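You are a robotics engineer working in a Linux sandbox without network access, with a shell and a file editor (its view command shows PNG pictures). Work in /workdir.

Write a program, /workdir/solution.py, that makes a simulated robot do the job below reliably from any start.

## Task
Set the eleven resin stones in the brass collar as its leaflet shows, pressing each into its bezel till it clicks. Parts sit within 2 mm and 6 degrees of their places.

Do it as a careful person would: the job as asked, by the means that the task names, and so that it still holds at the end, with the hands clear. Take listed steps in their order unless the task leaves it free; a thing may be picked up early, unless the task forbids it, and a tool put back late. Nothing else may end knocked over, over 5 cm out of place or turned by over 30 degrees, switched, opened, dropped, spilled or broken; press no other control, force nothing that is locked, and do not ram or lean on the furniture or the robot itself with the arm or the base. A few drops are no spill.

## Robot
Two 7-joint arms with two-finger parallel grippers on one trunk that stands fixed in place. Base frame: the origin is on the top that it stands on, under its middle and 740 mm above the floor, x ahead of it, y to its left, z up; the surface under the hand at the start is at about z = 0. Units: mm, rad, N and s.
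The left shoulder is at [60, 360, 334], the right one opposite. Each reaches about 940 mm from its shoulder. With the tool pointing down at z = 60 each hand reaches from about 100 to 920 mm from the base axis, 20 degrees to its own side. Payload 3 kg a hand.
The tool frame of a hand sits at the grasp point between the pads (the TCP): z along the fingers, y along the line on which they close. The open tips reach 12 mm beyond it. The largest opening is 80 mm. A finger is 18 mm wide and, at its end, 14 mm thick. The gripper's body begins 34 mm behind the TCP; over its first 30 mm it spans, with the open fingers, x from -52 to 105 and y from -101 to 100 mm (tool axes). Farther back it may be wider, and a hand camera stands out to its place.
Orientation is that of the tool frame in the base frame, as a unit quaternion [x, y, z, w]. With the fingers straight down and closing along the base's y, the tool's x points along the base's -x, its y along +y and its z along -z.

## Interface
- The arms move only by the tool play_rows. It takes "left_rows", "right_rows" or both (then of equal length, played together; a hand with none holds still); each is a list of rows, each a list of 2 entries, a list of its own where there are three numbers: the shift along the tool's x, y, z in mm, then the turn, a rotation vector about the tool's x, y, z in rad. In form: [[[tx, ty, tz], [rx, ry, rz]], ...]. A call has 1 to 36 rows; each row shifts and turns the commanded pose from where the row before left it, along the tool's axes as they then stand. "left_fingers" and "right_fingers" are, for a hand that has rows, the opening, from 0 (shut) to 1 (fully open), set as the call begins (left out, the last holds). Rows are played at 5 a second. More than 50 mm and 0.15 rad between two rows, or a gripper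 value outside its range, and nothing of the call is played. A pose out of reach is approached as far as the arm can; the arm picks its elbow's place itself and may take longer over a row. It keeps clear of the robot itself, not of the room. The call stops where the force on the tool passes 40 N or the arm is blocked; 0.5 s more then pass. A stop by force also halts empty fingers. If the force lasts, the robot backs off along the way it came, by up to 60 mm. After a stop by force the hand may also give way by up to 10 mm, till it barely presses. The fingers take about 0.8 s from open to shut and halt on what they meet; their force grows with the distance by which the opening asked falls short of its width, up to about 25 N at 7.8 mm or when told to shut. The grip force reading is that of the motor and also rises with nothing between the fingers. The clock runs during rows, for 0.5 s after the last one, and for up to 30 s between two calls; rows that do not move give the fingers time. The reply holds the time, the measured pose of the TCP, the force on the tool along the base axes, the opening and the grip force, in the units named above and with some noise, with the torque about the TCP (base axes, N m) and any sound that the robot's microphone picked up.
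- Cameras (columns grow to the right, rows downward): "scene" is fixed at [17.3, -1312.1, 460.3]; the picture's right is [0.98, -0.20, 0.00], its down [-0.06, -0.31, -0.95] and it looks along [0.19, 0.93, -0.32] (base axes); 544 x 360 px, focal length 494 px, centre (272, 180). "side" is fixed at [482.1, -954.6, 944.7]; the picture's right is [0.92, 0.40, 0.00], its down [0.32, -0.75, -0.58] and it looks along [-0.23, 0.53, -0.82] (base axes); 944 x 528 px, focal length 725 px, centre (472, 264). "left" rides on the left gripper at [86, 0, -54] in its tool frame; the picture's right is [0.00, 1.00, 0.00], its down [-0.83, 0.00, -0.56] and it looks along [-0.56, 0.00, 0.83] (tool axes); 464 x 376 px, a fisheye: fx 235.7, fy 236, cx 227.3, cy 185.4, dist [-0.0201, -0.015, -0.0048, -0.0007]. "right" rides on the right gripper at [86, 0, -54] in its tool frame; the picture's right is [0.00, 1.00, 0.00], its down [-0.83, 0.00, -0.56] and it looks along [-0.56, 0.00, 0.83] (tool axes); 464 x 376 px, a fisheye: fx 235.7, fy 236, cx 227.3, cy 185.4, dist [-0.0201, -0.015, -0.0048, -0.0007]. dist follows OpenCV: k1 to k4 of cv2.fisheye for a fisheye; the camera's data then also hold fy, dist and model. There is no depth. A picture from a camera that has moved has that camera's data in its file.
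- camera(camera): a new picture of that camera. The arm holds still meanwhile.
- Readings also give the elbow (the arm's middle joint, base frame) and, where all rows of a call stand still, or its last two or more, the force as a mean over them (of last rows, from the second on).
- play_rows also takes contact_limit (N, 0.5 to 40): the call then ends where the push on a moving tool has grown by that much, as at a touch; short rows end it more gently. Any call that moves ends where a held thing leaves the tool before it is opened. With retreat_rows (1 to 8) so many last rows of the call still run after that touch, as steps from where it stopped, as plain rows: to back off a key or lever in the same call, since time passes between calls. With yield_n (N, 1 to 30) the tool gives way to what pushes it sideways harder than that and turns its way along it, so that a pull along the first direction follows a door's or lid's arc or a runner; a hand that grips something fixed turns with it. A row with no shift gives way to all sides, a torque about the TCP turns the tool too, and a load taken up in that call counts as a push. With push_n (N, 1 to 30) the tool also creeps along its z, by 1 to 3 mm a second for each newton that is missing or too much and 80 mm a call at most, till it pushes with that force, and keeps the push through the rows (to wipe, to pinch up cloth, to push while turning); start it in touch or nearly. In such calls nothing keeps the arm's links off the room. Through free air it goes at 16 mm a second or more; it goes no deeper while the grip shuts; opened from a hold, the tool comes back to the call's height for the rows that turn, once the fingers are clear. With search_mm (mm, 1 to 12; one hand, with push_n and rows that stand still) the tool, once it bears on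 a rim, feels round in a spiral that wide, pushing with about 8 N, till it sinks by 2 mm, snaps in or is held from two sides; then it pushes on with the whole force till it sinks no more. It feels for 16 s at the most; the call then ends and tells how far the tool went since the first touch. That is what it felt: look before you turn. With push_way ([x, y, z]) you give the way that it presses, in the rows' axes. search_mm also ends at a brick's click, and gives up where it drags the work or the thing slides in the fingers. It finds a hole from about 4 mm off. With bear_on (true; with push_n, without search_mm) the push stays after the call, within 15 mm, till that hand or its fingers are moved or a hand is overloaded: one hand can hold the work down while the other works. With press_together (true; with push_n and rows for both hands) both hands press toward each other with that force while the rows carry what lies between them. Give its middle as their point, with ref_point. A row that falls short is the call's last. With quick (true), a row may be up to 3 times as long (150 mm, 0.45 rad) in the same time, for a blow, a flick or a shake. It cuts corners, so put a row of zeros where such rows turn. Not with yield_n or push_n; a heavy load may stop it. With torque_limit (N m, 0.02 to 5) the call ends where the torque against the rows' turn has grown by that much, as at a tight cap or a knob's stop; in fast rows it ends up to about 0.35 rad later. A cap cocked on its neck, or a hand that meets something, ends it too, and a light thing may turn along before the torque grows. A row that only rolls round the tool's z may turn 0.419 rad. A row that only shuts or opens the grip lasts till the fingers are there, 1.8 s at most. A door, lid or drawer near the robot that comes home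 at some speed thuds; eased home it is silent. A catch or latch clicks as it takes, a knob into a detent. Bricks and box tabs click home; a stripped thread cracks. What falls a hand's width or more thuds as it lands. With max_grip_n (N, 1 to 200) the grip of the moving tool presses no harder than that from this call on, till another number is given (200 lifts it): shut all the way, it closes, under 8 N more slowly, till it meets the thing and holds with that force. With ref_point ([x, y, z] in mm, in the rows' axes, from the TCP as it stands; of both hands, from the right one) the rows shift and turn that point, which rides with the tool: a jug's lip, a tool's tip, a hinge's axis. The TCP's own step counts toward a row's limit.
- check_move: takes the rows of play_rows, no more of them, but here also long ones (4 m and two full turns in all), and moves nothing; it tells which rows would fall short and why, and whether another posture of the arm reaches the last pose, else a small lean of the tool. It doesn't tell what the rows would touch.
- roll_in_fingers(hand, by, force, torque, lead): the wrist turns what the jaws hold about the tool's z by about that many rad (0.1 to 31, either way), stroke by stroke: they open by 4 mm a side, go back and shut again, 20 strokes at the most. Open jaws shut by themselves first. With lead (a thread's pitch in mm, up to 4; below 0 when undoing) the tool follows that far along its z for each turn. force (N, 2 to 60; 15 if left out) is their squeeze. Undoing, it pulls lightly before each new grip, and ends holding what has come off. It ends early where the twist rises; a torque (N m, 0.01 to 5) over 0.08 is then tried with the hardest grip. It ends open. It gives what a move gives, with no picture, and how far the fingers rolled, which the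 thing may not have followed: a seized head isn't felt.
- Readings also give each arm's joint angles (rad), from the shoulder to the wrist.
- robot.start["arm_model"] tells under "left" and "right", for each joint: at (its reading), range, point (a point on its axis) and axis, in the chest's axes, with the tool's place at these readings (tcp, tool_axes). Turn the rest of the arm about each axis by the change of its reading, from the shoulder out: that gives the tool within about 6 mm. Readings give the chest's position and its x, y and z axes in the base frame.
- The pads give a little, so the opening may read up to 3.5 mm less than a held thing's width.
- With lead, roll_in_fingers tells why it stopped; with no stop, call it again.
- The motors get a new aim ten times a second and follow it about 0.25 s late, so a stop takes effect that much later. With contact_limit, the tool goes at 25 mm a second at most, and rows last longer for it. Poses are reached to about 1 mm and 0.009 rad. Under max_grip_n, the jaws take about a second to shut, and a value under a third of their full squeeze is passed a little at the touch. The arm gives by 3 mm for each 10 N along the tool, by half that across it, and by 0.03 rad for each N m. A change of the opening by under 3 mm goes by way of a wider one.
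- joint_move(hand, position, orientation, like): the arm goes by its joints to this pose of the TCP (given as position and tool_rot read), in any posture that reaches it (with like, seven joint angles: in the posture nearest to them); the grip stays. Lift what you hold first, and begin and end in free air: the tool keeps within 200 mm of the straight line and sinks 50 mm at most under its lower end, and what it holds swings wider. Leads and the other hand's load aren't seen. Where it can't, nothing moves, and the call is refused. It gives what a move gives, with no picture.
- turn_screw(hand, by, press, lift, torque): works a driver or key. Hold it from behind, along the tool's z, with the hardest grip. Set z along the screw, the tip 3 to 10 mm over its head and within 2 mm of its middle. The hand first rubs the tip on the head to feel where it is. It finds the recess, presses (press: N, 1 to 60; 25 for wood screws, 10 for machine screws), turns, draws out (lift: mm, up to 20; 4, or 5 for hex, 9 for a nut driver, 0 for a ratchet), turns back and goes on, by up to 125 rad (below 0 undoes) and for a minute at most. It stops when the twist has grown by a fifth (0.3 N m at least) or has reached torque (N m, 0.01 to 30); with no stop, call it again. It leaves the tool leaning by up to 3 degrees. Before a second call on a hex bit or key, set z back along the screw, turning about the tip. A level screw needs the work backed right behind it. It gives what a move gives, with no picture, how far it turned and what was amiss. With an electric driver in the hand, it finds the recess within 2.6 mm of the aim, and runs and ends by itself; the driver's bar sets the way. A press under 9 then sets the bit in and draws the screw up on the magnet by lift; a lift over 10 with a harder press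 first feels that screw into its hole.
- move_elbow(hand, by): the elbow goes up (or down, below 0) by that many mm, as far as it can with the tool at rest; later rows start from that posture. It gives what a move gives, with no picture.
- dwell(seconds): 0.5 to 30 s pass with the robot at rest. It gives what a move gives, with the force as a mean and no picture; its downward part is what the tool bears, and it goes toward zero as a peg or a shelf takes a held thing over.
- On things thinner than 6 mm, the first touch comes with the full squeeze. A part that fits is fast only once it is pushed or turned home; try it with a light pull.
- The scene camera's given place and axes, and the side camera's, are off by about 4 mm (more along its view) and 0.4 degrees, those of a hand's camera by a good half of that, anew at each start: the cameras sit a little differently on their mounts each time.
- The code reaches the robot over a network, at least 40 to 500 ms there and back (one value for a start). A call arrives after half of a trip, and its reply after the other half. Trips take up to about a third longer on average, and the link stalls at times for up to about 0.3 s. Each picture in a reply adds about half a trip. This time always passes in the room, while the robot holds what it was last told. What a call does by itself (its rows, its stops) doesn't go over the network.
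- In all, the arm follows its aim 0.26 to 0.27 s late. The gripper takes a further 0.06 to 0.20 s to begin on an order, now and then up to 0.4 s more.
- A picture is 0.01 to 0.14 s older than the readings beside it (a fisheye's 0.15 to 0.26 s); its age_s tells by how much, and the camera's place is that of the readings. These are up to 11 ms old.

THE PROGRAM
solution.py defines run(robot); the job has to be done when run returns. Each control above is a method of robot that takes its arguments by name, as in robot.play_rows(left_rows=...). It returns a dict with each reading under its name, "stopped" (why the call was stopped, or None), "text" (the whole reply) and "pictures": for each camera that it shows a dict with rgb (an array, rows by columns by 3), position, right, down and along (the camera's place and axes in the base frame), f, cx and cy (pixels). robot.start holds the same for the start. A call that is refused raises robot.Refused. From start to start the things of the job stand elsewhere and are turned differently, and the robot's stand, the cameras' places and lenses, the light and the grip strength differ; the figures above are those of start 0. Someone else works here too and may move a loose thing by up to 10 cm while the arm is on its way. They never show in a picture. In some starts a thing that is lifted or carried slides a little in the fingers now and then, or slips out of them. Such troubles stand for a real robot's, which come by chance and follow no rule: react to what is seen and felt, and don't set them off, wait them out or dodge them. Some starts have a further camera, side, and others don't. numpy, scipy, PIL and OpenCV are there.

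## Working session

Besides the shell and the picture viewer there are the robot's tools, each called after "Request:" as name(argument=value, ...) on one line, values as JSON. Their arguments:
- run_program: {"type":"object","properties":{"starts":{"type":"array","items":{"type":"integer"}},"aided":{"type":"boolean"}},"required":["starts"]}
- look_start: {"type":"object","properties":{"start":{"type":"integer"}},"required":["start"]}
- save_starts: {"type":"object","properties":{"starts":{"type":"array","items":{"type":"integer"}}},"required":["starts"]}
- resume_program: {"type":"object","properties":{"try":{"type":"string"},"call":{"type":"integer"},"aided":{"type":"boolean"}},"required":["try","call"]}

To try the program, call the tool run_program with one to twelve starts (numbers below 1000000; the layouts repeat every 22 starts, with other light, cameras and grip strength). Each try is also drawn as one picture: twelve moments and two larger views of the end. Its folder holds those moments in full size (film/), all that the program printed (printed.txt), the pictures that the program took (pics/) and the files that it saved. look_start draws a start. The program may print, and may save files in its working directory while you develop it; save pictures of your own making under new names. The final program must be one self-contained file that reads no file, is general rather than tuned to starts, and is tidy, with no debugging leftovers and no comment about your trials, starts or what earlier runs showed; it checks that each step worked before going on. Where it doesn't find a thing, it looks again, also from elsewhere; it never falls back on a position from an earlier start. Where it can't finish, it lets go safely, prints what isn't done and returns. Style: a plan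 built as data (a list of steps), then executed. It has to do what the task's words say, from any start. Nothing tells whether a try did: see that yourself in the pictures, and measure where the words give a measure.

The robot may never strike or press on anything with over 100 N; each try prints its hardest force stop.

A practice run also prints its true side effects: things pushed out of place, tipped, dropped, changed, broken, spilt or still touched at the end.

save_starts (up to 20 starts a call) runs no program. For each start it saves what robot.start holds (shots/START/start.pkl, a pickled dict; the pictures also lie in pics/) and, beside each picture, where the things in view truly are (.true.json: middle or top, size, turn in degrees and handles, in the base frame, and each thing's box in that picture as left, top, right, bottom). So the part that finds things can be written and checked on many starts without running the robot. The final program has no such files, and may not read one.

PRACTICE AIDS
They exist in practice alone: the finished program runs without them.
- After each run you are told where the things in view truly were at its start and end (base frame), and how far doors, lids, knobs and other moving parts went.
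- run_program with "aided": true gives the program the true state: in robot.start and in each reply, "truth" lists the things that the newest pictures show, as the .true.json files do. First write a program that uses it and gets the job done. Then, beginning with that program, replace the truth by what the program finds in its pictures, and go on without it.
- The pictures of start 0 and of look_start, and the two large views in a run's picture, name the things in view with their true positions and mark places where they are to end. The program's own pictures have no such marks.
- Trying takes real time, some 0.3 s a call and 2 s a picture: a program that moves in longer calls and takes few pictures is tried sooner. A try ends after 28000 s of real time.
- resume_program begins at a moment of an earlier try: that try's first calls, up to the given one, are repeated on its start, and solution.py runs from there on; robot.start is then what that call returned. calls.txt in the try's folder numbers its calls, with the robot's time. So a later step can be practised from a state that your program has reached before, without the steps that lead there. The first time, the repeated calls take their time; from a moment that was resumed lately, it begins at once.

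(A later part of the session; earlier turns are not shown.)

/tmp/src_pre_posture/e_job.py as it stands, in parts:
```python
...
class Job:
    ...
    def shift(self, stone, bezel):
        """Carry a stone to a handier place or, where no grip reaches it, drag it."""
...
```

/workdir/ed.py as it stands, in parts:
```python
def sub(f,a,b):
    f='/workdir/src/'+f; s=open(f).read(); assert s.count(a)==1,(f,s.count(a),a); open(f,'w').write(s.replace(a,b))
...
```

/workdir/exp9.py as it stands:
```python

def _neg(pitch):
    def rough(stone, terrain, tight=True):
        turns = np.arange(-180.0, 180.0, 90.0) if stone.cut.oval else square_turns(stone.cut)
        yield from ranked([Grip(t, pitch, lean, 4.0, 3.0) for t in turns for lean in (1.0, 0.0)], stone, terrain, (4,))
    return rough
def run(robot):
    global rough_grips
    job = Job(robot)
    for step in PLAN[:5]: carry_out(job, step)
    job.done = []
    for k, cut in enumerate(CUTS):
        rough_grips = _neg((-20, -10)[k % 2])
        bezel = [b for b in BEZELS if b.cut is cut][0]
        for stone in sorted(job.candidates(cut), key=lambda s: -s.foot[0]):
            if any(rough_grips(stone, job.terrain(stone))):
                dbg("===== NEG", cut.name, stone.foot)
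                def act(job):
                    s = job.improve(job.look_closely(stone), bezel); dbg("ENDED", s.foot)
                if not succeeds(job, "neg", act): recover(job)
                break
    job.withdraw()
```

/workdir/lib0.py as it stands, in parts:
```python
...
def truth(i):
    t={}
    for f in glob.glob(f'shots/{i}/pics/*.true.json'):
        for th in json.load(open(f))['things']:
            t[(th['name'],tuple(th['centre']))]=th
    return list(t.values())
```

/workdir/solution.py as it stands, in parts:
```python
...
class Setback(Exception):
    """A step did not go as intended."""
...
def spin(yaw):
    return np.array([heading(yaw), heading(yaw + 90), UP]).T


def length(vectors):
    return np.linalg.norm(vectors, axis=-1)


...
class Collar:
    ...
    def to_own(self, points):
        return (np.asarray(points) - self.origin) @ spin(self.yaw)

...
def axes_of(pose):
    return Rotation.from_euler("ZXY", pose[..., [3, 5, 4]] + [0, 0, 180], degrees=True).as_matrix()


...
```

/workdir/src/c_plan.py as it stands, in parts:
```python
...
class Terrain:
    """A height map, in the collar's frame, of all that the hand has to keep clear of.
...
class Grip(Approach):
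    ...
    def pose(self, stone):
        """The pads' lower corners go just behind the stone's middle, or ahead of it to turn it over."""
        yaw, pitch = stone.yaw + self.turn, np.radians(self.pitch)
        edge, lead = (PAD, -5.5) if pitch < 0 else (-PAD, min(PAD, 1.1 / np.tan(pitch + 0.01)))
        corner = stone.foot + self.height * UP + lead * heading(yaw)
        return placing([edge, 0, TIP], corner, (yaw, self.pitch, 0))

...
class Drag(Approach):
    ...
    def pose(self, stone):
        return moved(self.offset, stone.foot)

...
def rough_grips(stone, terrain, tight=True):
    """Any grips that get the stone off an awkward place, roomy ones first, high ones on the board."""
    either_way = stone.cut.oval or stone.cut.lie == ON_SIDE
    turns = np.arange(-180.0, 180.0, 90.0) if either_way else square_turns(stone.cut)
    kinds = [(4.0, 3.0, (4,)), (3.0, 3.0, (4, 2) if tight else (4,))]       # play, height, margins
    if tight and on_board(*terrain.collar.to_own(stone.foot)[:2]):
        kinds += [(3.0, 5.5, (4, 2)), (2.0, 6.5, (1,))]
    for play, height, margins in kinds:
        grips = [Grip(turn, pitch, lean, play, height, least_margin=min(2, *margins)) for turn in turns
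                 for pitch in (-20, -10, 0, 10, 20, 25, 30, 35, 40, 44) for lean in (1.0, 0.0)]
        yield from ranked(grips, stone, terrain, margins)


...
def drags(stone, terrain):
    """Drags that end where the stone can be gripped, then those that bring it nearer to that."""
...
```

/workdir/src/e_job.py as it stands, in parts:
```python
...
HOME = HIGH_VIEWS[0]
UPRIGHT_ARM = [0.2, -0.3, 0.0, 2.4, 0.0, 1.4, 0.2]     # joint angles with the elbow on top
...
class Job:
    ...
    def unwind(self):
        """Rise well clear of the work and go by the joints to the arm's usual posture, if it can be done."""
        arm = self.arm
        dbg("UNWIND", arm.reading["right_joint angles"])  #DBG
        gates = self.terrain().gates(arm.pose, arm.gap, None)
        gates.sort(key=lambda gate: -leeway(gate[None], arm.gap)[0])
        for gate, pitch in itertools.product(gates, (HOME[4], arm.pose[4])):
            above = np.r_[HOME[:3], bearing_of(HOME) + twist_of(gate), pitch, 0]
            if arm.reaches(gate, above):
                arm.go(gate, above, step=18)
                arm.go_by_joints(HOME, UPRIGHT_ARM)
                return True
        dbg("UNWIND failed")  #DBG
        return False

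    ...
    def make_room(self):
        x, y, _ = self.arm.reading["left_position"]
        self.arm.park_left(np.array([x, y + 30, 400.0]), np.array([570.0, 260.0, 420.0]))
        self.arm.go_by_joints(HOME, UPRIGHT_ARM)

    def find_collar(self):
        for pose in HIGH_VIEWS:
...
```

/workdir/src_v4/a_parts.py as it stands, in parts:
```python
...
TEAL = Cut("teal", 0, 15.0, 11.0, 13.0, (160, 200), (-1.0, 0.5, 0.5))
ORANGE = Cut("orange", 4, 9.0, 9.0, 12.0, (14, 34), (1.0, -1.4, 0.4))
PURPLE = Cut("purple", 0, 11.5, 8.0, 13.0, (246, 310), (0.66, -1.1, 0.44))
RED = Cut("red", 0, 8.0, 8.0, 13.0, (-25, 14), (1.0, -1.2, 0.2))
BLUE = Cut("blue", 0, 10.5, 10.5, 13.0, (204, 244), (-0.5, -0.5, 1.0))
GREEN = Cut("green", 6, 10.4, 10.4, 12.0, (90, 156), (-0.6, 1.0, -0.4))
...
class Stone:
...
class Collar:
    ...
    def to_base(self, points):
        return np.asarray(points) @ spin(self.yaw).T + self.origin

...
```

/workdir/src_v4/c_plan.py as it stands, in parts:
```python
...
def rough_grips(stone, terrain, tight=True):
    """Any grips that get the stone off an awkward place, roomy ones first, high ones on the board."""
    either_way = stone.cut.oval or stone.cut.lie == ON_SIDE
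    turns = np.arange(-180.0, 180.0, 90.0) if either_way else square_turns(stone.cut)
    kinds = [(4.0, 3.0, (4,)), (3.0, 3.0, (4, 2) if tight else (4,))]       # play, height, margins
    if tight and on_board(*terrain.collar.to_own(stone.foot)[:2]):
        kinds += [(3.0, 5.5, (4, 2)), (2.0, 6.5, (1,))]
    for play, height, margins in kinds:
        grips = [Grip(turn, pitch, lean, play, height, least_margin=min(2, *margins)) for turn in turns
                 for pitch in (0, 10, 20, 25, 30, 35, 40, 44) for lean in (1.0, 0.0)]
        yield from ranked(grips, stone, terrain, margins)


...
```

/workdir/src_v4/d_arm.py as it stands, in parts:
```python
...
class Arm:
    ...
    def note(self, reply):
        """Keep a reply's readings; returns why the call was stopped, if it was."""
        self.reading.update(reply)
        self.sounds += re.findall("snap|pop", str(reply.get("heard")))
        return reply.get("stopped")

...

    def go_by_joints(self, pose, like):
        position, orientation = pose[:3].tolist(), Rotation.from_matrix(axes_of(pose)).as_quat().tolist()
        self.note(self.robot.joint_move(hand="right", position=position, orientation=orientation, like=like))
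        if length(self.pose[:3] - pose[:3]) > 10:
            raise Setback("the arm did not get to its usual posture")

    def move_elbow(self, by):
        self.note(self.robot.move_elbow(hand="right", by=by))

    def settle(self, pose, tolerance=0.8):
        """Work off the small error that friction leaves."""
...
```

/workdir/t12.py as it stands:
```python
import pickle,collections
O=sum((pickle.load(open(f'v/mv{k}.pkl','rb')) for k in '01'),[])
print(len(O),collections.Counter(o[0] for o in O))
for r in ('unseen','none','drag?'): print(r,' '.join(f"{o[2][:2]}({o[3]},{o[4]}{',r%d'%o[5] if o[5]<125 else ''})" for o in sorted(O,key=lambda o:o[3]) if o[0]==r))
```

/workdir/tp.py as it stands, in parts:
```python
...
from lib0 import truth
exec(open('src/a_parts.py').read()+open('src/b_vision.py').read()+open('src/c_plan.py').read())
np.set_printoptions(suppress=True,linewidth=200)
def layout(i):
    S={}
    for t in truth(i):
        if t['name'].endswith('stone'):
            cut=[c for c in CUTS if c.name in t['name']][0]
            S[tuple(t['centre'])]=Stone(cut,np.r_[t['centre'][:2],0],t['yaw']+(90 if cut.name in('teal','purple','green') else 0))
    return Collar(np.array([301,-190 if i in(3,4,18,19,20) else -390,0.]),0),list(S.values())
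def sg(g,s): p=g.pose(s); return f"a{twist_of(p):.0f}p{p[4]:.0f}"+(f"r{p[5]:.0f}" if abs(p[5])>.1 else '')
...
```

Request:
run_program(starts=[5,3,11], aided=true)

```text
start 5: the program ran to its end; ended at 286 s after 173 calls; force stops 0; side effects: none; picture: runs/059_start5/film.png
truly, at the start (base frame, mm): oval teal stone middle [429.0, -580.0, 6.0], turned -32.0 degrees; square orange stone middle [293.0, -195.0, 6.0], turned -72.0 degrees; square orange stone middle [218.0, -504.0, 6.0], turned -154.0 degrees; oval purple stone middle [376.0, -543.0, 6.0], turned -37.0 degrees; oval purple stone middle [161.0, -197.0, 6.0], turned -129.0 degrees; round red stone middle [192.0, -596.0, 6.0], turned -106.0 degrees; round red stone middle [328.0, -229.0, 6.0], turned -98.0 degrees; round blue stone middle [156.0, -248.0, 6.0], turned -98.0 degrees; round blue stone middle [302.0, -605.0, 6.0], turned -117.0 degrees; six-sided green stone middle [407.0, -187.0, 6.0], turned -53.0 degrees; six-sided green stone middle [368.0, -246.0, 6.0], turned -26.0 degrees; blue thread spool middle [475.0, 90.0, 18.0], turned -90.0 degrees; brass collar middle [358.0, -390.0, 23.0], turned -90.0 degrees; collar leaflet middle [597.0, -374.0, 133.0], turned -87.0 degrees; loom leaflet middle [614.0, 205.0, 133.0], turned -90.0 degrees; red bead pot middle [475.0, 147.0, 16.0], turned -90.0 degrees
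truly, at the end (base frame, mm): oval teal stone middle [383.0, -615.0, 6.0], turned -36.0 degrees; square orange stone middle [293.0, -195.0, 6.0], turned -72.0 degrees; square orange stone middle [218.0, -504.0, 6.0], turned -154.0 degrees; oval purple stone middle [413.0, -219.0, 6.0], turned -123.0 degrees; oval purple stone middle [161.0, -197.0, 6.0], turned -129.0 degrees; round red stone middle [192.0, -596.0, 6.0], turned -106.0 degrees; round red stone middle [341.0, -142.0, 6.0], turned -2.0 degrees; round blue stone middle [156.0, -248.0, 6.0], turned -98.0 degrees; round blue stone middle [282.0, -553.0, 6.0], turned -116.0 degrees; six-sided green stone middle [360.0, -553.0, 6.0], turned -153.0 degrees; six-sided green stone middle [368.0, -246.0, 6.0], turned -26.0 degrees; brass collar middle [358.0, -390.0, 23.0], turned -90.0 degrees; collar leaflet middle [597.0, -374.0, 133.0], turned -87.0 degrees; loom leaflet middle [614.0, 205.0, 133.0], turned -90.0 degrees; comb bar middle [365.0, -50.0, 10.0], turned -90.0 degrees; white bead pot middle [475.0, 263.0, 16.0], turned -90.0 degrees
neg: stopped in row 32 (right hand): the held thing left the tool; the commanded pose is now the measured one

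start 3: the program ran to its end; ended at 348 s after 236 calls; force stops 0; side effects: none; picture: runs/059_start3/film.png
truly, at the start (base frame, mm): oval teal stone middle [411.0, -441.0, 6.0], turned -40.0 degrees; square orange stone middle [118.0, -78.0, 6.0], turned -72.0 degrees; square orange stone middle [170.0, -250.0, 6.0], turned -120.0 degrees; oval purple stone middle [352.0, -356.0, 6.0], turned -46.0 degrees; oval purple stone middle [202.0, -79.0, 6.0], turned -154.0 degrees; round red stone middle [167.0, -350.0, 6.0], turned -81.0 degrees; round red stone middle [365.0, -41.0, 6.0], turned -117.0 degrees; round blue stone middle [265.0, -45.0, 6.0], turned -80.0 degrees; round blue stone middle [195.0, -294.0, 6.0], turned -81.0 degrees; six-sided green stone middle [419.0, -5.0, 6.0], turned -98.0 degrees; six-sided green stone middle [284.0, 49.0, 6.0], turned -20.0 degrees; collar leaflet middle [586.0, -169.0, 133.0], turned -91.0 degrees; clasp tin middle [290.0, -585.0, 9.0], turned -90.0 degrees; purple bead vial middle [290.0, -645.0, 23.0], turned -90.0 degrees; teal bead vial middle [230.0, -585.0, 23.0], turned -90.0 degrees; white elastic reel middle [230.0, -645.0, 15.0], turned -90.0 degrees
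truly, at the end (base frame, mm): oval teal stone middle [372.0, -300.0, 29.0], turned -10.0 degrees; square orange stone middle [118.0, -78.0, 6.0], turned -72.0 degrees; square orange stone middle [170.0, -250.0, 6.0], turned -120.0 degrees; oval purple stone middle [360.0, 37.0, 6.0], turned -36.0 degrees; oval purple stone middle [202.0, -79.0, 6.0], turned -154.0 degrees; round red stone middle [167.0, -350.0, 6.0], turned -81.0 degrees; round red stone middle [339.0, -25.0, 6.0], turned -125.0 degrees; round blue stone middle [341.0, -342.0, 6.0], turned 56.0 degrees; round blue stone middle [195.0, -294.0, 6.0], turned -81.0 degrees; six-sided green stone middle [281.0, -26.0, 6.0], turned -64.0 degrees; six-sided green stone middle [284.0, 49.0, 6.0], turned -20.0 degrees; brass collar middle [358.0, -190.0, 23.0], turned -90.0 degrees; collar leaflet middle [586.0, -169.0, 133.0], turned -91.0 degrees; loom leaflet middle [614.0, 405.0, 133.0], turned -90.0 degrees; blue thread spool middle [475.0, 290.0, 18.0], turned -90.0 degrees; clasp tin middle [290.0, -585.0, 9.0], turned -90.0 degrees
neg: it found no way there; nothing moved
empty the hand: it found no way there; nothing moved
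empty the hand: it found no way there; nothing moved
empty the hand: it found no way there; nothing moved
neg: it found no way there; nothing moved
empty the hand: it found no way there; nothing moved
empty the hand: it found no way there; nothing moved
empty the hand: it found no way there; nothing moved

start 11: the program ran to its end; ended at 283 s after 235 calls; force stops 1, the hardest at 40 N; side effects: none; picture: runs/059_start11/film.png
truly, at the start (base frame, mm): oval teal stone middle [336.0, -634.0, 6.0], turned -40.0 degrees; square orange stone middle [298.0, -160.0, 6.0], turned -37.0 degrees; square orange stone middle [308.0, -546.0, 6.0], turned -94.0 degrees; oval purple stone middle [265.0, -569.0, 6.0], turned -66.0 degrees; oval purple stone middle [288.0, -218.0, 6.0], turned -125.0 degrees; round red stone middle [209.0, -528.0, 6.0], turned -96.0 degrees; round red stone middle [411.0, -148.0, 6.0], turned -105.0 degrees; round blue stone middle [340.0, -209.0, 6.0], turned -65.0 degrees; round blue stone middle [136.0, -546.0, 6.0], turned -81.0 degrees; six-sided green stone middle [413.0, -192.0, 6.0], turned -71.0 degrees; six-sided green stone middle [160.0, -215.0, 6.0], turned -52.0 degrees; brass collar middle [358.0, -390.0, 23.0], turned -90.0 degrees; loom leaflet middle [614.0, 205.0, 133.0], turned -90.0 degrees; blue thread spool middle [475.0, 90.0, 18.0], turned -90.0 degrees; collar leaflet middle [592.0, -382.0, 133.0], turned -89.0 degrees; red bead pot middle [475.0, 147.0, 16.0], turned -90.0 degrees
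truly, at the end (base frame, mm): oval teal stone middle [379.0, -555.0, 6.0], turned -32.0 degrees; square orange stone middle [298.0, -160.0, 6.0], turned -37.0 degrees; square orange stone middle [320.0, -614.0, 6.0], turned -45.0 degrees; oval purple stone middle [265.0, -569.0, 6.0], turned -66.0 degrees; oval purple stone middle [281.0, -224.0, 6.0], turned -130.0 degrees; round red stone middle [209.0, -528.0, 6.0], turned -96.0 degrees; round red stone middle [361.0, -124.0, 6.0], turned -86.0 degrees; round blue stone middle [340.0, -225.0, 6.0], turned -73.0 degrees; round blue stone middle [136.0, -546.0, 6.0], turned -81.0 degrees; six-sided green stone middle [383.0, -656.0, 6.0], turned 177.0 degrees; six-sided green stone middle [160.0, -215.0, 6.0], turned -52.0 degrees; brass collar middle [358.0, -390.0, 23.0], turned -90.0 degrees; collar leaflet middle [592.0, -382.0, 133.0], turned -89.0 degrees; loom leaflet middle [614.0, 205.0, 133.0], turned -90.0 degrees; comb bar middle [365.0, -50.0, 10.0], turned -90.0 degrees; white bead pot middle [475.0, 263.0, 16.0], turned -90.0 degrees
```

```bash
cd /workdir; sed -n 28,48p runs/058_start445/log.txt | cut -c1-230 | sed 's/ Q\[[^]]*\]//'; grep -n "set the middle teal" -A26 runs/058_start445/log.txt | cut -c1-190 | sed 's/ Q\[[^]]*\]//'
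```

```text
  #28 rows=1 t563 [ 367.9 -221.4  206.    -0.2   25.1   -0. ] F[-0.1  0.4  0.1] g79.9 q3 0.1 
  #29 picture 4
  #31 rows=13 t567 [ 368.5 -562.6  205.6   -0.2   25.2    0.1] F[-0.2 -0.3  0.5] g79.9 q3 -0.3 
  #32 rows=1 t568 [ 368.5 -562.5  205.6   -0.2   25.2   -0. ] F[ 0.2  0.1 -0.2] g79.9 q3 -0.3 
  #33 picture 5
calibrated [ 302.2 -389.8    1.4] 0.02 291.40
mount 1.57 -1.17 3.10 -0.03 -0.10 0.12
===== find the stones 0
  #35 rows=4 t571 [ 367.1 -559.5  206.4   -0.3   24.7    0.2] F[-0.3 -0.2  0. ] g79.9 q3 -0.3 
  #36 rows=1 t572 [ 367.1 -559.6  206.3   -0.3   24.7    0.2] F[-0.1  0.3  0. ] g79.9 q3 -0.3 
  #37 picture 6
saw ['te[ 430.2 -580. ]53/1.00', 'pu[ 377.6 -543.5]50/1.00', 'bl[ 382.9 -635.1]-2/1.00', 'bl[ 302.4 -605.4]0/1.00', 'or[ 205.4 -512.2]27/0.96', 're[ 193.3 -595.6]-3/0.96'] of 10
  #39 rows=8 t576 [ 355.3 -389.1  206.7    0.2   25.2    0.2] F[-0.3  1.  -0.3] g79.9 q3 -0.1 
  #40 rows=1 t578 [ 355.3 -389.2  206.7    0.2   25.2    0.2] F[ 0.2 -0.1 -0.4] g79.9 q3 -0.1 
  #41 picture 7
saw ['or[ 293.9 -195.5]20/1.00', 'pu[ 377.4 -544.2]55/1.00', 'bl[ 302.3 -605.3]4/1.00', 'gr[ 399.1 -247. ]2/1.00', 'or[ 205.3 -512.2]25/0.98', 're[ 328.8 -229.5]78/0.98', 'gr[ 408.1 -186.9]37/0.98', 'pu[ 343.7 -166. ]124/0.94'] of
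  #43 rows=8 t582 [ 368.6 -218.9  205.1    0.2   24.8   -0.1] F[ 0.2  1.  -0.1] g79.9 q3 0.1 
  #44 rows=1 t583 [ 368.2 -219.   205.3    0.2   24.7    0. ] F[-0.3 -0.1  0. ] g79.9 q3 0.1 
  #45 picture 8
saw ['or[ 293.9 -195.4]18/1.00', 'pu[ 343.9 -164.9]145/1.00', 're[ 329.  -229.5]-2/1.00', 'gr[ 407.8 -187.2]36/1.00', 'gr[ 398.9 -247.2]2/1.00'] of 11
===== lay out the teal stones 0
125:===== set the middle teal stone 0
126-  #108 rows=13 fingers=0.37 t709 [ 417.9 -595.8   66.6 -126.5   25.1   -0. ] F[0.3 0.1 0.3] g29.5 q3 -0.3 
127-  #109 rows=1 t710 [ 417.9 -595.8   66.6 -126.5   25.1   -0. ] F[ 0.2  0.  -0.2] g29.5 q3 -0.3 
128-  #110 picture 18
129-saw ['te[ 430.6 -579.4]58/0.94', 'pu[ 379.1 -542.9]38/0.73'] of 11
130-look teal [ 430.6 -579.4    1.4] minus truth [1.6 0.6 1.4] -0.23 0.94
131-WAY Grip(turn=np.float64(-180.0), pitch=25, lean=1.0, play=4.0, height=3.8, lowest=0.0, least_margin=2)
132-  #112 rows=5 t714 [ 401.7 -627.1   75.7 -120.5   25.1   -0.1] F[ 0.1 -0.3  0.3] g29.5 q3 -0.3 
133-  #113 rows=1 t715 [ 401.6 -627.    75.7 -120.5   25.1   -0.1] F[-0.2  0.   0. ] g29.5 q3 -0.3 
134-  #114 picture 19
135-above teal [ 430.6 -579.4    1.4] minus truth [1.6 0.6 1.4] -2.17 0.94
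136-  #116 rows=6 fingers=0.37 t718 [ 419.2 -596.6   66.2 -124.2   25.1   -0. ] F[ 0.2  0.1 -0.1] g29.5 q3 -0.3 
137-  #117 rows=3 t720 [ 427.4 -584.5   34.4 -124.1   24.8    0.2] F[0.1 0.6 0.7] g29.5 q3 -0.2 
138-  #118 rows=9 contact_limit=5 t722 [ 431.2 -579.6   19.8 -124.2   25.1   -0. ] F[1.1 0.8 0.2] g29.5 q3 -0.2 
139-  #119 rows=4 fingers=0.0 t724 [ 431.2 -579.7   19.8 -124.2   25.1   -0. ] F[0.1 0.2 0.1] g20.1 q3 -0.2 
140-  #120 rows=3 t726 [ 425.5 -585.8   39.8 -124.2   25.1   -0. ] F[ 0.5  0.3 -1.3] g20.1 q3 -0.2 
141-  #122 rows=18 t731 [ 302.9 -389.1   52.9   -0.2   25.1   -0.3] F[-0.9  0.6  0.3] g20.1 q3 -0.1 
142-  #123 rows=2 t732 [ 301.6 -390.6   50.8    0.2   25.2    0. ] F[ 0.4 -0.4  0.7] g20.1 q3 -0.1 
143-  #124 rows=1 t733 [ 301.8 -390.5   50.9    0.2   25.2    0. ] F[ 0.2 -0.3 -0. ] g20.1 q3 -0.1 
144-  #125 picture 20
145-collar [ 302.1 -389.8    1.4] -0.05 174.00
146-held [ 1.2 -0.   0. ] 0.94
147-expected teal [ 301.9 -390.5   32.5] minus truth [-1.1 -0.5  1.5] -1.76 1.00
148-seen teal [ 303.1 -390.5   32.5] minus truth [ 0.1 -0.5  1.5] -1.76 0.94
149-  #126 rows=2 t735 [ 301.3 -389.5   48.4   -0.4   25.2    0. ] F[-0.9  0.2  0.3] g20.1 q3 -0.1 
150-  #127 rows=2 t736 [ 300.8 -389.6   47.3    0.1   24.7    0.1] F[-1.  -0.5 -0.4] g20.1 q3 -0.1 
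151-  #128 rows=2 t738 [ 301.6 -390.7   48.3    0.2   25.1    0. ] F[-0.5 -0.3 -0.6] g20.1 q3 -0.1 
```

```bash
cd /workdir; f=runs/059_start11/log.txt; n=$(grep -n "40 N\|passed 40\|F\[ *-\?[0-9][0-9]\." $f | head -1 | cut -d: -f1); grep -n "stopped" $f | grep -v contact_limit | cut -c1-420; echo; f=runs/059_start3/log.txt; n=$(grep -n REFUSED $f | head -1 | cut -d: -f1); sed -n "$((n-16)),$((n+2))p" $f | cut -c1-300
```

```text
  #52 rows=3 t66 [ 403.7 -437.6   31.2  -41.1  -20.2   -0.3] F[ 0.5  0.4 -0.4] g37.9 q3 -0.6 Q[ 0.5  0.5 -0.6  2.9 -0.1 -0.5  0.8] 
  #53 rows=2 t67 [ 404.9 -436.8   33.2  -41.7  -19.7   -0. ] F[ 0.3 -0.1  0.2] g37.9 q3 -0.6 Q[ 0.5  0.5 -0.6  2.9 -0.1 -0.4  0.8] 
  #54 rows=9 contact_limit=5 t70 [ 409.8 -440.7   19.7  -41.2  -19.8    0.1] F[ 0.4  0.3 -0.4] g37.9 q3 -0.6 Q[ 0.5  0.5 -0.6  2.9 -0.1 -0.5  0.8] 
  #55 rows=2 t71 [ 408.3 -439.8   18.8  -41.2  -20.5    0.1] F[-0.2  0.8  0.4] g37.9 q3 -0.6 Q[ 0.5  0.5 -0.6  2.9 -0.1 -0.5  0.8] 
  #56 rows=4 fingers=0.0 t72 [ 408.3 -439.8   18.7  -41.2  -20.5    0.1] F[ 0.1  0.2 -0.2] g28.1 q3 -0.6 Q[ 0.5  0.5 -0.6  2.9 -0.1 -0.5  0.8] 
  #57 rows=3 t74 [ 402.9 -435.7   39.6  -41.3  -19.8   -0. ] F[ 0.9 -0.6  0.7] g28.1 q3 -0.6 Q[ 0.6  0.4 -0.6  3.  -0.  -0.4  0.8] 
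  #58 check right hand would fall short: row 4, 5 (row 4: joint 4, 6 at its end (1 is at the shoulder); short by 37.0 mm and 0.052 rad; another posture of the arm reaches the last pose)
  #59 check right hand would fall short: row 4, 5, 6 (row 4: joint 4, 6 at its end (1 is at the shoulder); short by 19.0 mm and 0.052 rad; another posture of the arm reaches the last pose)
  #60 check right hand would fall short: row 4, 5 (row 4: joint 4, 6 at its end (1 is at the shoulder); short by 41.0 mm and 0.07 rad; another posture of the arm reaches the last pose)
HIGH carry
  #61 rows=4 t76 [ 396.1 -428.6   64.7  -41.1  -19.7   -0. ] F[ 0.3 -0.3 -0.1] g28.1 q3 -0.8 Q[ 0.7  0.3 -0.8  3.   0.1 -0.3  0.7] 
  #62 check right hand would fall short: row 3, 4 (row 3: joint 4, 6 at its end (1 is at the shoulder); short by 38.0 mm and 0.052 rad; another posture of the arm reaches the last pose)
  #63 check right hand would fall short: row 3, 4, 5 (row 3: joint 4, 6 at its end (1 is at the shoulder); short by 20.0 mm and 0.052 rad; another posture of the arm reaches the last pose)
  #64 check right hand would fall short: row 3, 4 (row 3: joint 4, 6 at its end (1 is at the shoulder); short by 42.0 mm and 0.07 rad; another posture of the arm reaches the last pose)
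UNWIND [0.728, 0.3, -0.754, 3.005, 0.077, -0.344, 0.667]
  #66 rows=21 t82 [ 386.6 -300.8  300.4  -19.4   24.8   -0. ] F[-0.3  0.8 -0.5] g28.1 q3 -2.3 Q[ 2.3  0.6 -2.3  2.5  0.5  1.5  0. ] 
  #67 joint_move REFUSED it found no way there; nothing moved
SETBACK it found no way there; nothing moved
HIGH carry
```

```bash
cd /workdir; f=runs/059_start11/log.txt; grep -n "WAY\|NEG\|ENDED\|SETBACK\|stopped\|force stop" $f | cut -c1-200 | sed 's/ Q\[[^]]*\]//' | head -50; python - <<'E'
import re,numpy as np
for l in open('runs/059_start11/log.txt'):
    m=re.search(r'F\[([^]]*)\]',l)
    if m and np.linalg.norm([float(x) for x in m.group(1).split()])>7: print(l[:400])
E
```

```text
15:  #13 rows=22 contact_limit=2.5 t18 [ 360.1 -392.3   35.2   -0.2   25.2    0.1] F[ 0.2 -0.5  0. ] g0.0 q3 -0.1 stopped in row 10 (right hand): the force on the
50:===== NEG teal [ 333.5 -635.3    1.5]
57:WAY Grip(turn=np.float64(-90.0), pitch=-20, lean=1.0, play=4.0, height=3.0, lowest=0.0, least_margin=2)
68:  #64 rows=14 contact_limit=3 t79 [ 377.4 -553.8   19.   -31.7  -19.9    0.3] F[0.5 0.4 0.5] g28.1 q3 0.2 stopped in row 14 (right hand): the force on the tool
76:ENDED [ 377.8 -555.8    1.5]
77:===== NEG orange [ 307.2 -547.2    1.5]
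84:WAY Grip(turn=np.float64(-180.0), pitch=-10, lean=1.0, play=4.0, height=3.0, lowest=0.0, least_margin=2)
97:  #89 rows=13 contact_limit=3 t111 [ 322.  -616.1   18.3  -44.9  -10.1   -0.3] F[ 0.8 -0.7 -0.1] g16.8 q3 -0.7 stopped in row 13 (right hand): the force on the
105:ENDED [ 318.8 -615.2    1.5]
106:===== NEG purple [ 286.2 -218.8    1.5]
115:WAY Grip(turn=np.float64(-90.0), pitch=-20, lean=0.0, play=4.0, height=3.0, lowest=0.0, least_margin=2)
163:  #145 rows=11 contact_limit=3 t154 [ 279.1 -226.4   19.3   51.3  -20.     0.1] F[ 0.3 -0.9  0.1] g21.4 q3 0.9 stopped in row 11 (right hand): the force on th
177:ENDED [ 279.4 -225.1    1.5]
178:===== NEG red [ 409.5 -149.4    1.5]
186:WAY Grip(turn=np.float64(40.0), pitch=-10, lean=1.0, play=4.0, height=3.0, lowest=0.0, least_margin=2)
198:  #176 rows=12 contact_limit=3 t197 [ 360.4 -123.8   18.8   57.6   -9.7    0. ] F[-0.4  0.1  0.8] g13.9 q3 -0.1 stopped in row 11 (right hand): the force on t
206:ENDED [ 359.2 -124.4    1.5]
207:===== NEG blue [ 338.3 -210.4    1.5]
214:WAY Grip(turn=np.float64(40.0), pitch=-20, lean=1.0, play=4.0, height=3.0, lowest=0.0, least_margin=2)
226:  #200 rows=13 contact_limit=3 t230 [ 336.5 -226.1   18.6   25.4  -20.1    0.2] F[ 0.1 -0.3  0.6] g19.0 q3 1.0 stopped in row 12 (right hand): the force on th
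235:ENDED [ 338.4 -225.5    1.5]
236:===== NEG green [ 411.4 -192.9    1.5]
244:WAY Grip(turn=np.float64(30.0), pitch=-10, lean=1.0, play=4.0, height=3.0, lowest=0.0, least_margin=2)
257:  #227 rows=14 contact_limit=3 t271 [ 382.9 -656.1   18.4  -62.9   -9.9    0.1] F[ 0.8 -0.1 -0.5] g19.7 q3 -0.2 stopped in row 13 (right hand): the force on t
265:ENDED [ 381.1 -656.8    1.5]
```

```bash
cd /workdir; f=runs/059_start11/log.txt; sed -n 116,176p $f | cut -c1-260 | sed 's/ Q\[[^]]*\]//' | grep -v "check right" | cut -c1-330; grep -n "check right" $f | wc -l
```

```text
  #104 rows=2 t134 [ 285.4 -219.6   33.    56.5  -19.9    0.4] F[0.3 0.9 0.5] g30.6 q3 0.9 
  #105 rows=8 contact_limit=5 t136 [ 286.1 -221.6   18.    56.7  -19.9   -0. ] F[-0.2 -0.2 -0.2] g30.6 q3 0.9 
  #106 rows=2 t137 [ 285.7 -219.7   19.4   56.1  -19.9   -0.2] F[0.3 0.  0.7] g30.6 q3 0.9 
  #107 rows=4 fingers=0.0 t139 [ 285.7 -219.7   19.4   56.1  -19.9   -0.2] F[-0.1 -0.2  0.2] g21.4 q3 0.9 
  #108 rows=3 t140 [ 285.5 -219.4   38.1   56.5  -20.4   -0.1] F[ 0.8 -0.4 -0.1] g21.4 q3 1.0 
HIGH carry
  #112 rows=4 t142 [ 287.1 -219.3   66.5   56.5  -20.4   -0.1] F[ 0.  -0.2 -0.1] g21.4 q3 1.1 
  #113 by=200 t143 [ 287.4 -219.6   66.3   56.5  -20.1   -0.1] F[0.1 0.3 0. ] g21.4 q3 1.1 right hand out of reach, approached as far as the arm can: row 1
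UNWIND [-0.89, 0.318, 1.079, 2.806, -2.826, 0.059, 1.972]
UNWIND failed
HIGH carry
  #128 by=200 t146 [ 287.4 -219.6   66.2   56.3  -20.1   -0. ] F[-0.5 -0.6 -0.1] g21.4 q3 1.1 right hand out of reach, approached as far as the arm can: row 1
UNWIND [-0.892, 0.319, 1.079, 2.806, -2.826, 0.061, 1.97]
UNWIND failed
  #141 rows=3 t148 [ 276.9 -225.    39.5   51.7  -20.     0. ] F[-0.5 -0.3  0.8] g21.4 q3 1.0 
  #142 rows=1 t149 [ 277.1 -225.    39.4   51.8  -20.     0.1] F[-0.   0.1 -0.1] g21.4 q3 1.0 
  #143 picture 16
saw [] of 10
  #144 rows=2 t151 [ 279.4 -227.1   27.7   51.3  -20.     0.1] F[-0.3  0.   0.2] g21.4 q3 0.9 
  #145 rows=11 contact_limit=3 t154 [ 279.1 -226.4   19.3   51.3  -20.     0.1] F[ 0.3 -0.9  0.1] g21.4 q3 0.9 stopped in row 11 (right hand): the force on the tool changed by as much as was asked; the commanded pose now l
  #146 rows=4 fingers=0.39 t156 [ 279.1 -226.4   19.2   51.3  -20.     0.1] F[-0.3  0.1 -0.2] g31.3 q3 0.9 
  #147 rows=5 t158 [ 279.6 -226.8   65.6   51.3  -20.     0.1] F[ 0.1 -0.3  0.3] g31.3 q3 1.1 
  #148 by=200 t159 [ 279.7 -226.9   65.6   51.3  -20.     0.1] F[ 0.2  0.1 -0.2] g31.3 q3 1.1 right hand out of reach, approached as far as the arm can: row 1
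  #149 by=200 t160 [ 279.7 -226.9   65.6   51.3  -20.     0.1] F[0.7 0.5 0.4] g31.3 q3 1.1 right hand out of reach, approached as far as the arm can: row 1
  #150 by=200 t161 [ 279.7 -226.9   65.6   51.3  -20.     0.1] F[-0.3  0.   0.7] g31.3 q3 1.1 right hand out of reach, approached as far as the arm can: row 1
  #151 by=200 t163 [ 279.7 -226.9   65.6   51.3  -20.     0.1] F[-0.2  0.5 -0.6] g31.3 q3 1.1 right hand out of reach, approached as far as the arm can: row 1
  #152 by=200 t164 [ 279.7 -226.9   65.6   51.3  -20.     0.1] F[-0.2  0.7 -0.7] g31.3 q3 1.1 right hand out of reach, approached as far as the arm can: row 1
  #153 by=200 t165 [ 279.7 -226.9   65.6   51.3  -20.     0.1] F[-0.4  0.3  0.6] g31.3 q3 1.1 right hand out of reach, approached as far as the arm can: row 1
  #155 rows=19 t170 [ 306.3 -208.6   65.5   31.7   34.7    0.1] F[-1.2  0.4 -0.2] g31.3 q3 1.0 
  #156 rows=1 t171 [ 306.3 -208.4   65.5   31.7   34.7    0.1] F[ 0.  -0.3  0.1] g31.3 q3 1.0 
  #157 picture 17
saw ['pu[ 279.4 -225.1]141/1.00', 'gr[ 159.8 -215.6]37/0.92'] of 11
look purple [ 279.4 -225.1    1.5] minus truth [-1.6 -1.1  1.5] 0.70 1.00
28
```

```bash
cd /workdir; f=runs/059_start11/log.txt; grep -n "by=200" $f | sed 's/ Q\[[^]]*\]//' | cut -c1-520 | sed -n '1,3p;9,20p'; grep -n -i "40 N\|force on the tool passed\|blocked\|backed" $f | cut -c1-400; cat runs/059_start11/printed.txt; grep -v "play_rows$\|camera$\|check_move$" runs/059_start11/calls.txt
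```

```text
112:  #100 by=200 t126 [ 303.7 -203.9   69.4   32.    25.2    0.1] F[-0.6  0.1 -0.8] g25.7 q3 1.0 right hand out of reach, approached as far as the arm can: row 1
113:  #101 by=200 t128 [ 303.7 -204.    69.4   32.    25.2    0. ] F[ 0.3 -0.5  0.2] g25.7 q3 1.0 right hand out of reach, approached as far as the arm can: row 1
126:  #113 by=200 t143 [ 287.4 -219.6   66.3   56.5  -20.1   -0.1] F[0.1 0.3 0. ] g21.4 q3 1.1 right hand out of reach, approached as far as the arm can: row 1
170:  #152 by=200 t164 [ 279.7 -226.9   65.6   51.3  -20.     0.1] F[-0.2  0.7 -0.7] g31.3 q3 1.1 right hand out of reach, approached as far as the arm can: row 1
171:  #153 by=200 t165 [ 279.7 -226.9   65.6   51.3  -20.     0.1] F[-0.4  0.3  0.6] g31.3 q3 1.1 right hand out of reach, approached as far as the arm can: row 1
179:  #158 by=200 t174 [ 306.2 -208.3   65.1   31.6   34.8    0.2] F[-0.3  0.3  0. ] g31.3 q3 0.4 right hand out of reach, approached as far as the arm can: row 1
229:  #203 by=200 t235 [ 320.4 -234.    65.6   25.4  -20.2    0.2] F[ 0.3 -0.2  0.3] g28.9 q3 1.2 right hand out of reach, approached as far as the arm can: row 1
237:  #208 by=200 t241 [ 361.6 -215.7   70.8   25.5   25.2   -0.2] F[ 0.4 -0.5 -0.1] g28.9 q3 0.7 right hand out of reach, approached as far as the arm can: row 1
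15:  #13 rows=22 contact_limit=2.5 t18 [ 360.1 -392.3   35.2   -0.2   25.2    0.1] F[ 0.2 -0.5  0. ] g0.0 q3 -0.1 Q[ 0.   0.2 -0.1  2.7 -0.   0.6 -0.1] stopped in row 10 (right hand): the force on the tool passed its limit at 40 N (the readings are from after the stop); the commanded pose is now the measured one
3 5.4 s joint_move
100 126.4 s move_elbow
101 128.0 s move_elbow
113 143.2 s move_elbow
128 145.8 s move_elbow
148 158.6 s move_elbow
149 159.9 s move_elbow
150 161.3 s move_elbow
151 162.6 s move_elbow
152 163.8 s move_elbow
153 165.0 s move_elbow
158 173.8 s move_elbow
203 234.6 s move_elbow
208 241.3 s move_elbow
```

```bash
cd /workdir; sed -n 5,20p runs/059_start11/log.txt | sed 's/ Q\[[^]]*\]//' | cut -c1-330; grep "calibrated\|^mount" runs/059_start11/log.txt; echo; sed -n 11,18p runs/059_start5/log.txt | sed 's/ Q\[[^]]*\]//' | cut -c1-330; echo; grep -l "passed its limit" runs/*/log.txt; grep -h "passed its limit" runs/0[3-5]*/log.txt | sed 's/ Q\[[^]]*\]//' | cut -c1-220
```

```text
===== find the collar 0
  #4 rows=2 fingers=1.0 t6 [ 385.1 -299.8  300.1   -0.2   25.    -0. ] F[-0.6 -0.1 -0.4] g79.8 q3 0.0 
  #5 rows=1 t7 [ 384.6 -299.7  300.    -0.2   24.9   -0. ] F[ 0.1  0.1 -0.2] g79.8 q3 0.0 
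  #6 picture 0
===== feel the board 0
  #8 rows=11 fingers=0.0 t12 [ 361.3 -389.1   66.     0.2   25.1    0. ] F[ 0.3 -0.3 -0.5] g0.0 q3 -0.1 
  #9 rows=4 t13 [ 361.  -393.9   37.2   -0.2   25.2    0.1] F[ 0.2  0.3 -0.2] g0.0 q3 -0.1 
  #10 rows=2 t14 [ 360.4 -393.1   39.7    0.3   25.1    0.1] F[ 0.   0.3 -0.2] g0.0 q3 -0.1 
  #11 rows=2 t15 [ 359.9 -391.2   40.8   -0.2   24.7   -0. ] F[ 0.7 -0.6 -0.5] g0.0 q3 -0.1 
  #12 rows=2 t16 [ 360.  -392.2   39.1   -0.2   25.2    0.1] F[-0.1  0.2  0.2] g0.0 q3 -0.1 
  #13 rows=22 contact_limit=2.5 t18 [ 360.1 -392.3   35.2   -0.2   25.2    0.1] F[ 0.2 -0.5  0. ] g0.0 q3 -0.1 stopped in row 10 (right hand): the force on the tool passed its limit at 40 N (the readings are from after the stop); the commanded pose is now the measured one
  #14 rows=4 t20 [ 359.  -392.8   64.3   -0.2   25.1    0.1] F[0.1 0.2 0.9] g0.0 q3 -0.1 
board 1.52
===== measure the collar 0
  #15 rows=4 fingers=1.0 t22 [ 359.  -392.8   64.2   -0.2   25.2    0.1] F[-0.1  0.1  0. ] g80.0 q3 -0.1 
  #17 rows=11 t25 [ 333.8 -388.9   91.5   60.1   24.9    0. ] F[-0.1  0.1 -0.2] g80.0 q3 -0.1 
calibrated [ 299.6 -390.6    1.5] 0.02 295.00
mount 0.52 2.79 -4.17 -0.16 0.14 -0.03

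  #9 rows=4 t14 [ 363.7 -390.3   38.7   -0.4   25.    -0.2] F[ 0.8 -0.6 -0.1] g0.2 q3 -0.1 
  #10 rows=2 t15 [ 364.6 -389.7   39.7   -0.4   25.    -0.2] F[-0.6 -0.7  0.3] g0.2 q3 -0.1 
  #11 rows=23 contact_limit=2.5 t18 [ 365.3 -389.1   34.8   -0.4   25.    -0.2] F[-0.4  0.6  0. ] g0.2 q3 -0.1 stopped in row 10 (right hand): the force on the tool changed by as much as was asked; the commanded pose now lies on the row's line, as far along as the tool got
  #12 rows=4 t19 [ 366.7 -389.6   65.2   -0.4   25.     0.3] F[-0.1 -0.5  0.6] g0.2 q3 -0.1 
board 1.12
===== measure the collar 0
  #13 rows=4 fingers=1.0 t22 [ 366.7 -389.7   65.1   -0.4   25.     0.3] F[-0.1 -0.1 -0.3] g80.0 q3 -0.1 
  #15 rows=11 t25 [ 335.2 -385.9   90.6   59.7   25.1    0.1] F[ 0.1 -0.2  0.2] g80.0 q3 -0.0 

runs/016_start28/log.txt
runs/017_start28/log.txt
runs/019_start34/log.txt
runs/020_start34/log.txt
runs/034_start55/log.txt
runs/059_start11/log.txt
  #733 rows=14 push_n=6.0 t1276 [ 281.3 -393.9   43.1  -97.6   34.8   -0.3] F[-1.5 -0.6  0.7] g79.4 q3 -0.2 stopped in row 14 (right hand): the force on the tool passed its limit at 40 N (the readings are from after the 
  #13 rows=22 contact_limit=2.5 t18 [ 360.1 -392.3   35.2   -0.2   25.2    0.1] F[ 0.2 -0.5  0. ] g0.0 q3 -0.1 stopped in row 10 (right hand): the force on the tool passed its limit at 40 N (the readings are from after t
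```

```bash
cd /workdir; python - <<'E'
from ed import *
sub('src/c_plan.py','for pitch in (-20, -10, 0, 10, 20,','for pitch in (0, 10, 20,')
sub('src/d_arm.py','''    def go_by_joints(self, pose, like):
        position, orientation = pose[:3].tolist(), Rotation.from_matrix(axes_of(pose)).as_quat().tolist()
        self.note(self.robot.joint_move(hand="right", position=position, orientation=orientation, like=like))
        if length(self.pose[:3] - pose[:3]) > 10:
            raise Setback("the arm did not get to its usual posture")
''','''    def go_by_joints(self, pose, like):
        """Change to the posture nearest to those joint angles; returns whether the arm got there."""
        place = dict(position=pose[:3].tolist(),
                     orientation=Rotation.from_matrix(axes_of(pose)).as_quat().tolist())
        try:
            self.note(self.robot.joint_move(hand="right", like=like, **place))
        except self.robot.Refused:
            return False
        return length(self.pose[:3] - pose[:3]) < 10
''')
sub('src/e_job.py','''                arm.go_by_joints(HOME, UPRIGHT_ARM)
                return True
''','''                return arm.go_by_joints(HOME, UPRIGHT_ARM)
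''')
sub('src/e_job.py','''        self.arm.go_by_joints(HOME, UPRIGHT_ARM)

''','''        if not self.arm.go_by_joints(HOME, UPRIGHT_ARM):
            raise Setback("the arm did not get to its usual posture")

''')
E
cat > t14.py <<'E'
from tp import *
for i in range(22):
    c,S=layout(i); L=[t for t in truth(i) if t['name']=='collar leaflet']
    if L:
        L=L[0]; R=spin(L['yaw']+90); a,b=[c.to_own(np.array(L['centre'])+R@[-96,s*210,0])[:2].round() for s in(-1,1)]
        print(i,c.origin[1],a,b)
E
python t14.py; cat src/[a-e]_*.py exp9.py src/z_dev.py > solution.py; (OMP_NUM_THREADS=1 python t11.py 0 >/dev/null 2>&1; OMP_NUM_THREADS=1 python t11.py 1 >/dev/null 2>&1; python t12.py > v/mv_noneg.txt) > /dev/null 2>&1 &
```

```text
1 -390.0 [ 183. -152.] [205. 268.]
3 -190.0 [ 185. -187.] [193. 233.]
4 -190.0 [ 194. -271.] [186. 149.]
5 -390.0 [ 211. -199.] [189. 221.]
10 -390.0 [ 199. -261.] [191. 159.]
11 -390.0 [ 199. -204.] [191. 216.]
13 -390.0 [ 192. -167.] [214. 253.]
14 -390.0 [ 199. -229.] [213. 191.]
16 -390.0 [ 204. -205.] [212. 215.]
18 -190.0 [ 205. -282.] [205. 138.]
19 -190.0 [ 216. -200.] [194. 220.]
20 -190.0 [ 197. -219.] [205. 201.]
21 -390.0 [ 184. -224.] [213. 195.]Traceback (most recent call last):
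  File "<stdin>", line 2, in <module>
  File "/workdir/ed.py", line 2, in sub
    f='/workdir/src/'+f; s=open(f).read(); assert s.count(a)==1,(f,s.count(a),a); open(f,'w').write(s.replace(a,b))
                           ~~~~^^^
FileNotFoundError: [Errno 2] No such file or directory: '/workdir/src/src/c_plan.py'
```

Request:
run_program(starts=[3], aided=true)

```text
start 3: the program ran to its end; ended at 273 s after 185 calls; force stops 0; side effects: none; picture: runs/060_start3/film.png
truly, at the start (base frame, mm): oval teal stone middle [411.0, -441.0, 6.0], turned -40.0 degrees; square orange stone middle [118.0, -78.0, 6.0], turned -72.0 degrees; square orange stone middle [170.0, -250.0, 6.0], turned -120.0 degrees; oval purple stone middle [352.0, -356.0, 6.0], turned -46.0 degrees; oval purple stone middle [202.0, -79.0, 6.0], turned -154.0 degrees; round red stone middle [167.0, -350.0, 6.0], turned -81.0 degrees; round red stone middle [365.0, -41.0, 6.0], turned -117.0 degrees; round blue stone middle [265.0, -45.0, 6.0], turned -80.0 degrees; round blue stone middle [195.0, -294.0, 6.0], turned -81.0 degrees; six-sided green stone middle [419.0, -5.0, 6.0], turned -98.0 degrees; six-sided green stone middle [284.0, 49.0, 6.0], turned -20.0 degrees; collar leaflet middle [586.0, -169.0, 133.0], turned -91.0 degrees; clasp tin middle [290.0, -585.0, 9.0], turned -90.0 degrees; purple bead vial middle [290.0, -645.0, 23.0], turned -90.0 degrees; teal bead vial middle [230.0, -585.0, 23.0], turned -90.0 degrees; white elastic reel middle [230.0, -645.0, 15.0], turned -90.0 degrees
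truly, at the end (base frame, mm): oval teal stone middle [428.0, -437.0, 6.0], turned -40.0 degrees; square orange stone middle [118.0, -78.0, 6.0], turned -72.0 degrees; square orange stone middle [170.0, -250.0, 6.0], turned -120.0 degrees; oval purple stone middle [341.0, -377.0, 6.0], turned -131.0 degrees; oval purple stone middle [202.0, -79.0, 6.0], turned -154.0 degrees; round red stone middle [167.0, -350.0, 6.0], turned -81.0 degrees; round red stone middle [340.0, -24.0, 6.0], turned -127.0 degrees; round blue stone middle [359.0, 54.0, 6.0], turned -109.0 degrees; round blue stone middle [195.0, -294.0, 6.0], turned -81.0 degrees; six-sided green stone middle [278.0, -23.0, 6.0], turned -63.0 degrees; six-sided green stone middle [284.0, 49.0, 6.0], turned -20.0 degrees; brass collar middle [358.0, -190.0, 23.0], turned -90.0 degrees; collar leaflet middle [586.0, -169.0, 133.0], turned -91.0 degrees; loom leaflet middle [614.0, 405.0, 133.0], turned -90.0 degrees; blue thread spool middle [475.0, 290.0, 18.0], turned -90.0 degrees; clasp tin middle [290.0, -585.0, 9.0], turned -90.0 degrees
neg: the arm stopped 11 mm short
```

```bash
cd /workdir; ps -eo pid,ppid,cmd | grep "t11.py" | grep -v grep | cut -c1-60,100-200; P=$(pgrep -f "python.* t11.py 0" | head -1); PP=$(ps -o ppid= -p $P); kill $PP $P; sleep 1; pgrep -af "t11.py [01]$"
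python - <<'E'
from ed import *
sub('c_plan.py','for pitch in (-20, -10, 0, 10, 20,','for pitch in (0, 10, 20,')
sub('d_arm.py','''    def go_by_joints(self, pose, like):
        position, orientation = pose[:3].tolist(), Rotation.from_matrix(axes_of(pose)).as_quat().tolist()
        self.note(self.robot.joint_move(hand="right", position=position, orientation=orientation, like=like))
        if length(self.pose[:3] - pose[:3]) > 10:
            raise Setback("the arm did not get to its usual posture")
''','''    def go_by_joints(self, pose, like):
        """Change to the posture nearest to those joint angles; returns whether the arm got there."""
        position, turn = pose[:3].tolist(), Rotation.from_matrix(axes_of(pose)).as_quat().tolist()
        try:
            self.note(self.robot.joint_move(hand="right", position=position, orientation=turn, like=like))
        except self.robot.Refused:
            return False
        return length(self.pose[:3] - pose[:3]) < 10
''')
sub('e_job.py','''                arm.go_by_joints(HOME, UPRIGHT_ARM)
                return True
''','''                return arm.go_by_joints(HOME, UPRIGHT_ARM)
''')
sub('e_job.py','''        self.arm.go_by_joints(HOME, UPRIGHT_ARM)

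''','''        if not self.arm.go_by_joints(HOME, UPRIGHT_ARM):
            raise Setback("the arm did not get to its usual posture")

''')
E
diff -r src src_v4 | grep -c '^[<>]'; grep -n "for pitch in (0" src/c_plan.py; (OMP_NUM_THREADS=1 python t11.py 0; OMP_NUM_THREADS=1 python t11.py 1; python t12.py > v/mv_noneg.txt) > /dev/null 2>&1 &
cat > t15.py <<'E'
from tp import *
c=Collar(np.array([301,float(sys.argv[1]),0.]),0)
for cut,x,y,yaw in [(TEAL,197,-260,52),(BLUE,180,200,0),(PURPLE,175,-175,0),(ORANGE,185,240,20),(RED,190,-230,0),(GREEN,170,170,10),(BLUE,215,-240,0),(GREEN,200,260,0),(PURPLE,180,200,90)]:
    s=Stone(cut,c.to_base([x,y,0]),yaw); T=Terrain(c,[s],s)
    g=next(rough_grips(s,T),None)
    if g: print(cut.name,x,y,'grip',sg(g,s))
    else:
        d=next(drags(s,T),None); print(cut.name,x,y,'drag',d and (sg(d,s),d.shift.round()))
E
OMP_NUM_THREADS=1 python t15.py -390
```

```text
38
284:                 for pitch in (0, 10, 20, 25, 30, 35, 40, 44) for lean in (1.0, 0.0)]
teal 197 -260 drag ('a-90p25', array([-45.,  45.,   0.]))
blue 180 200 drag ('a96p30', array([-11.,  11.,   0.]))
purple 175 -175 drag ('a16p10', array([-11.,  11.,   0.]))
orange 185 240 drag ('a90p30', array([-46., -12.,   0.]))
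red 190 -230 drag ('a-90p30', array([-11.,  11.,   0.]))
green 170 170 drag ('a85p30r-3', array([-23.,  23.,   0.]))
blue 215 -240 drag ('a-96p15r3', array([-42.,  24.,   0.]))
green 200 260 drag ('a96p25r-3', array([-55., -32.,   0.]))
purple 180 200 drag ('a96p30', array([-11.,  11.,   0.]))
```

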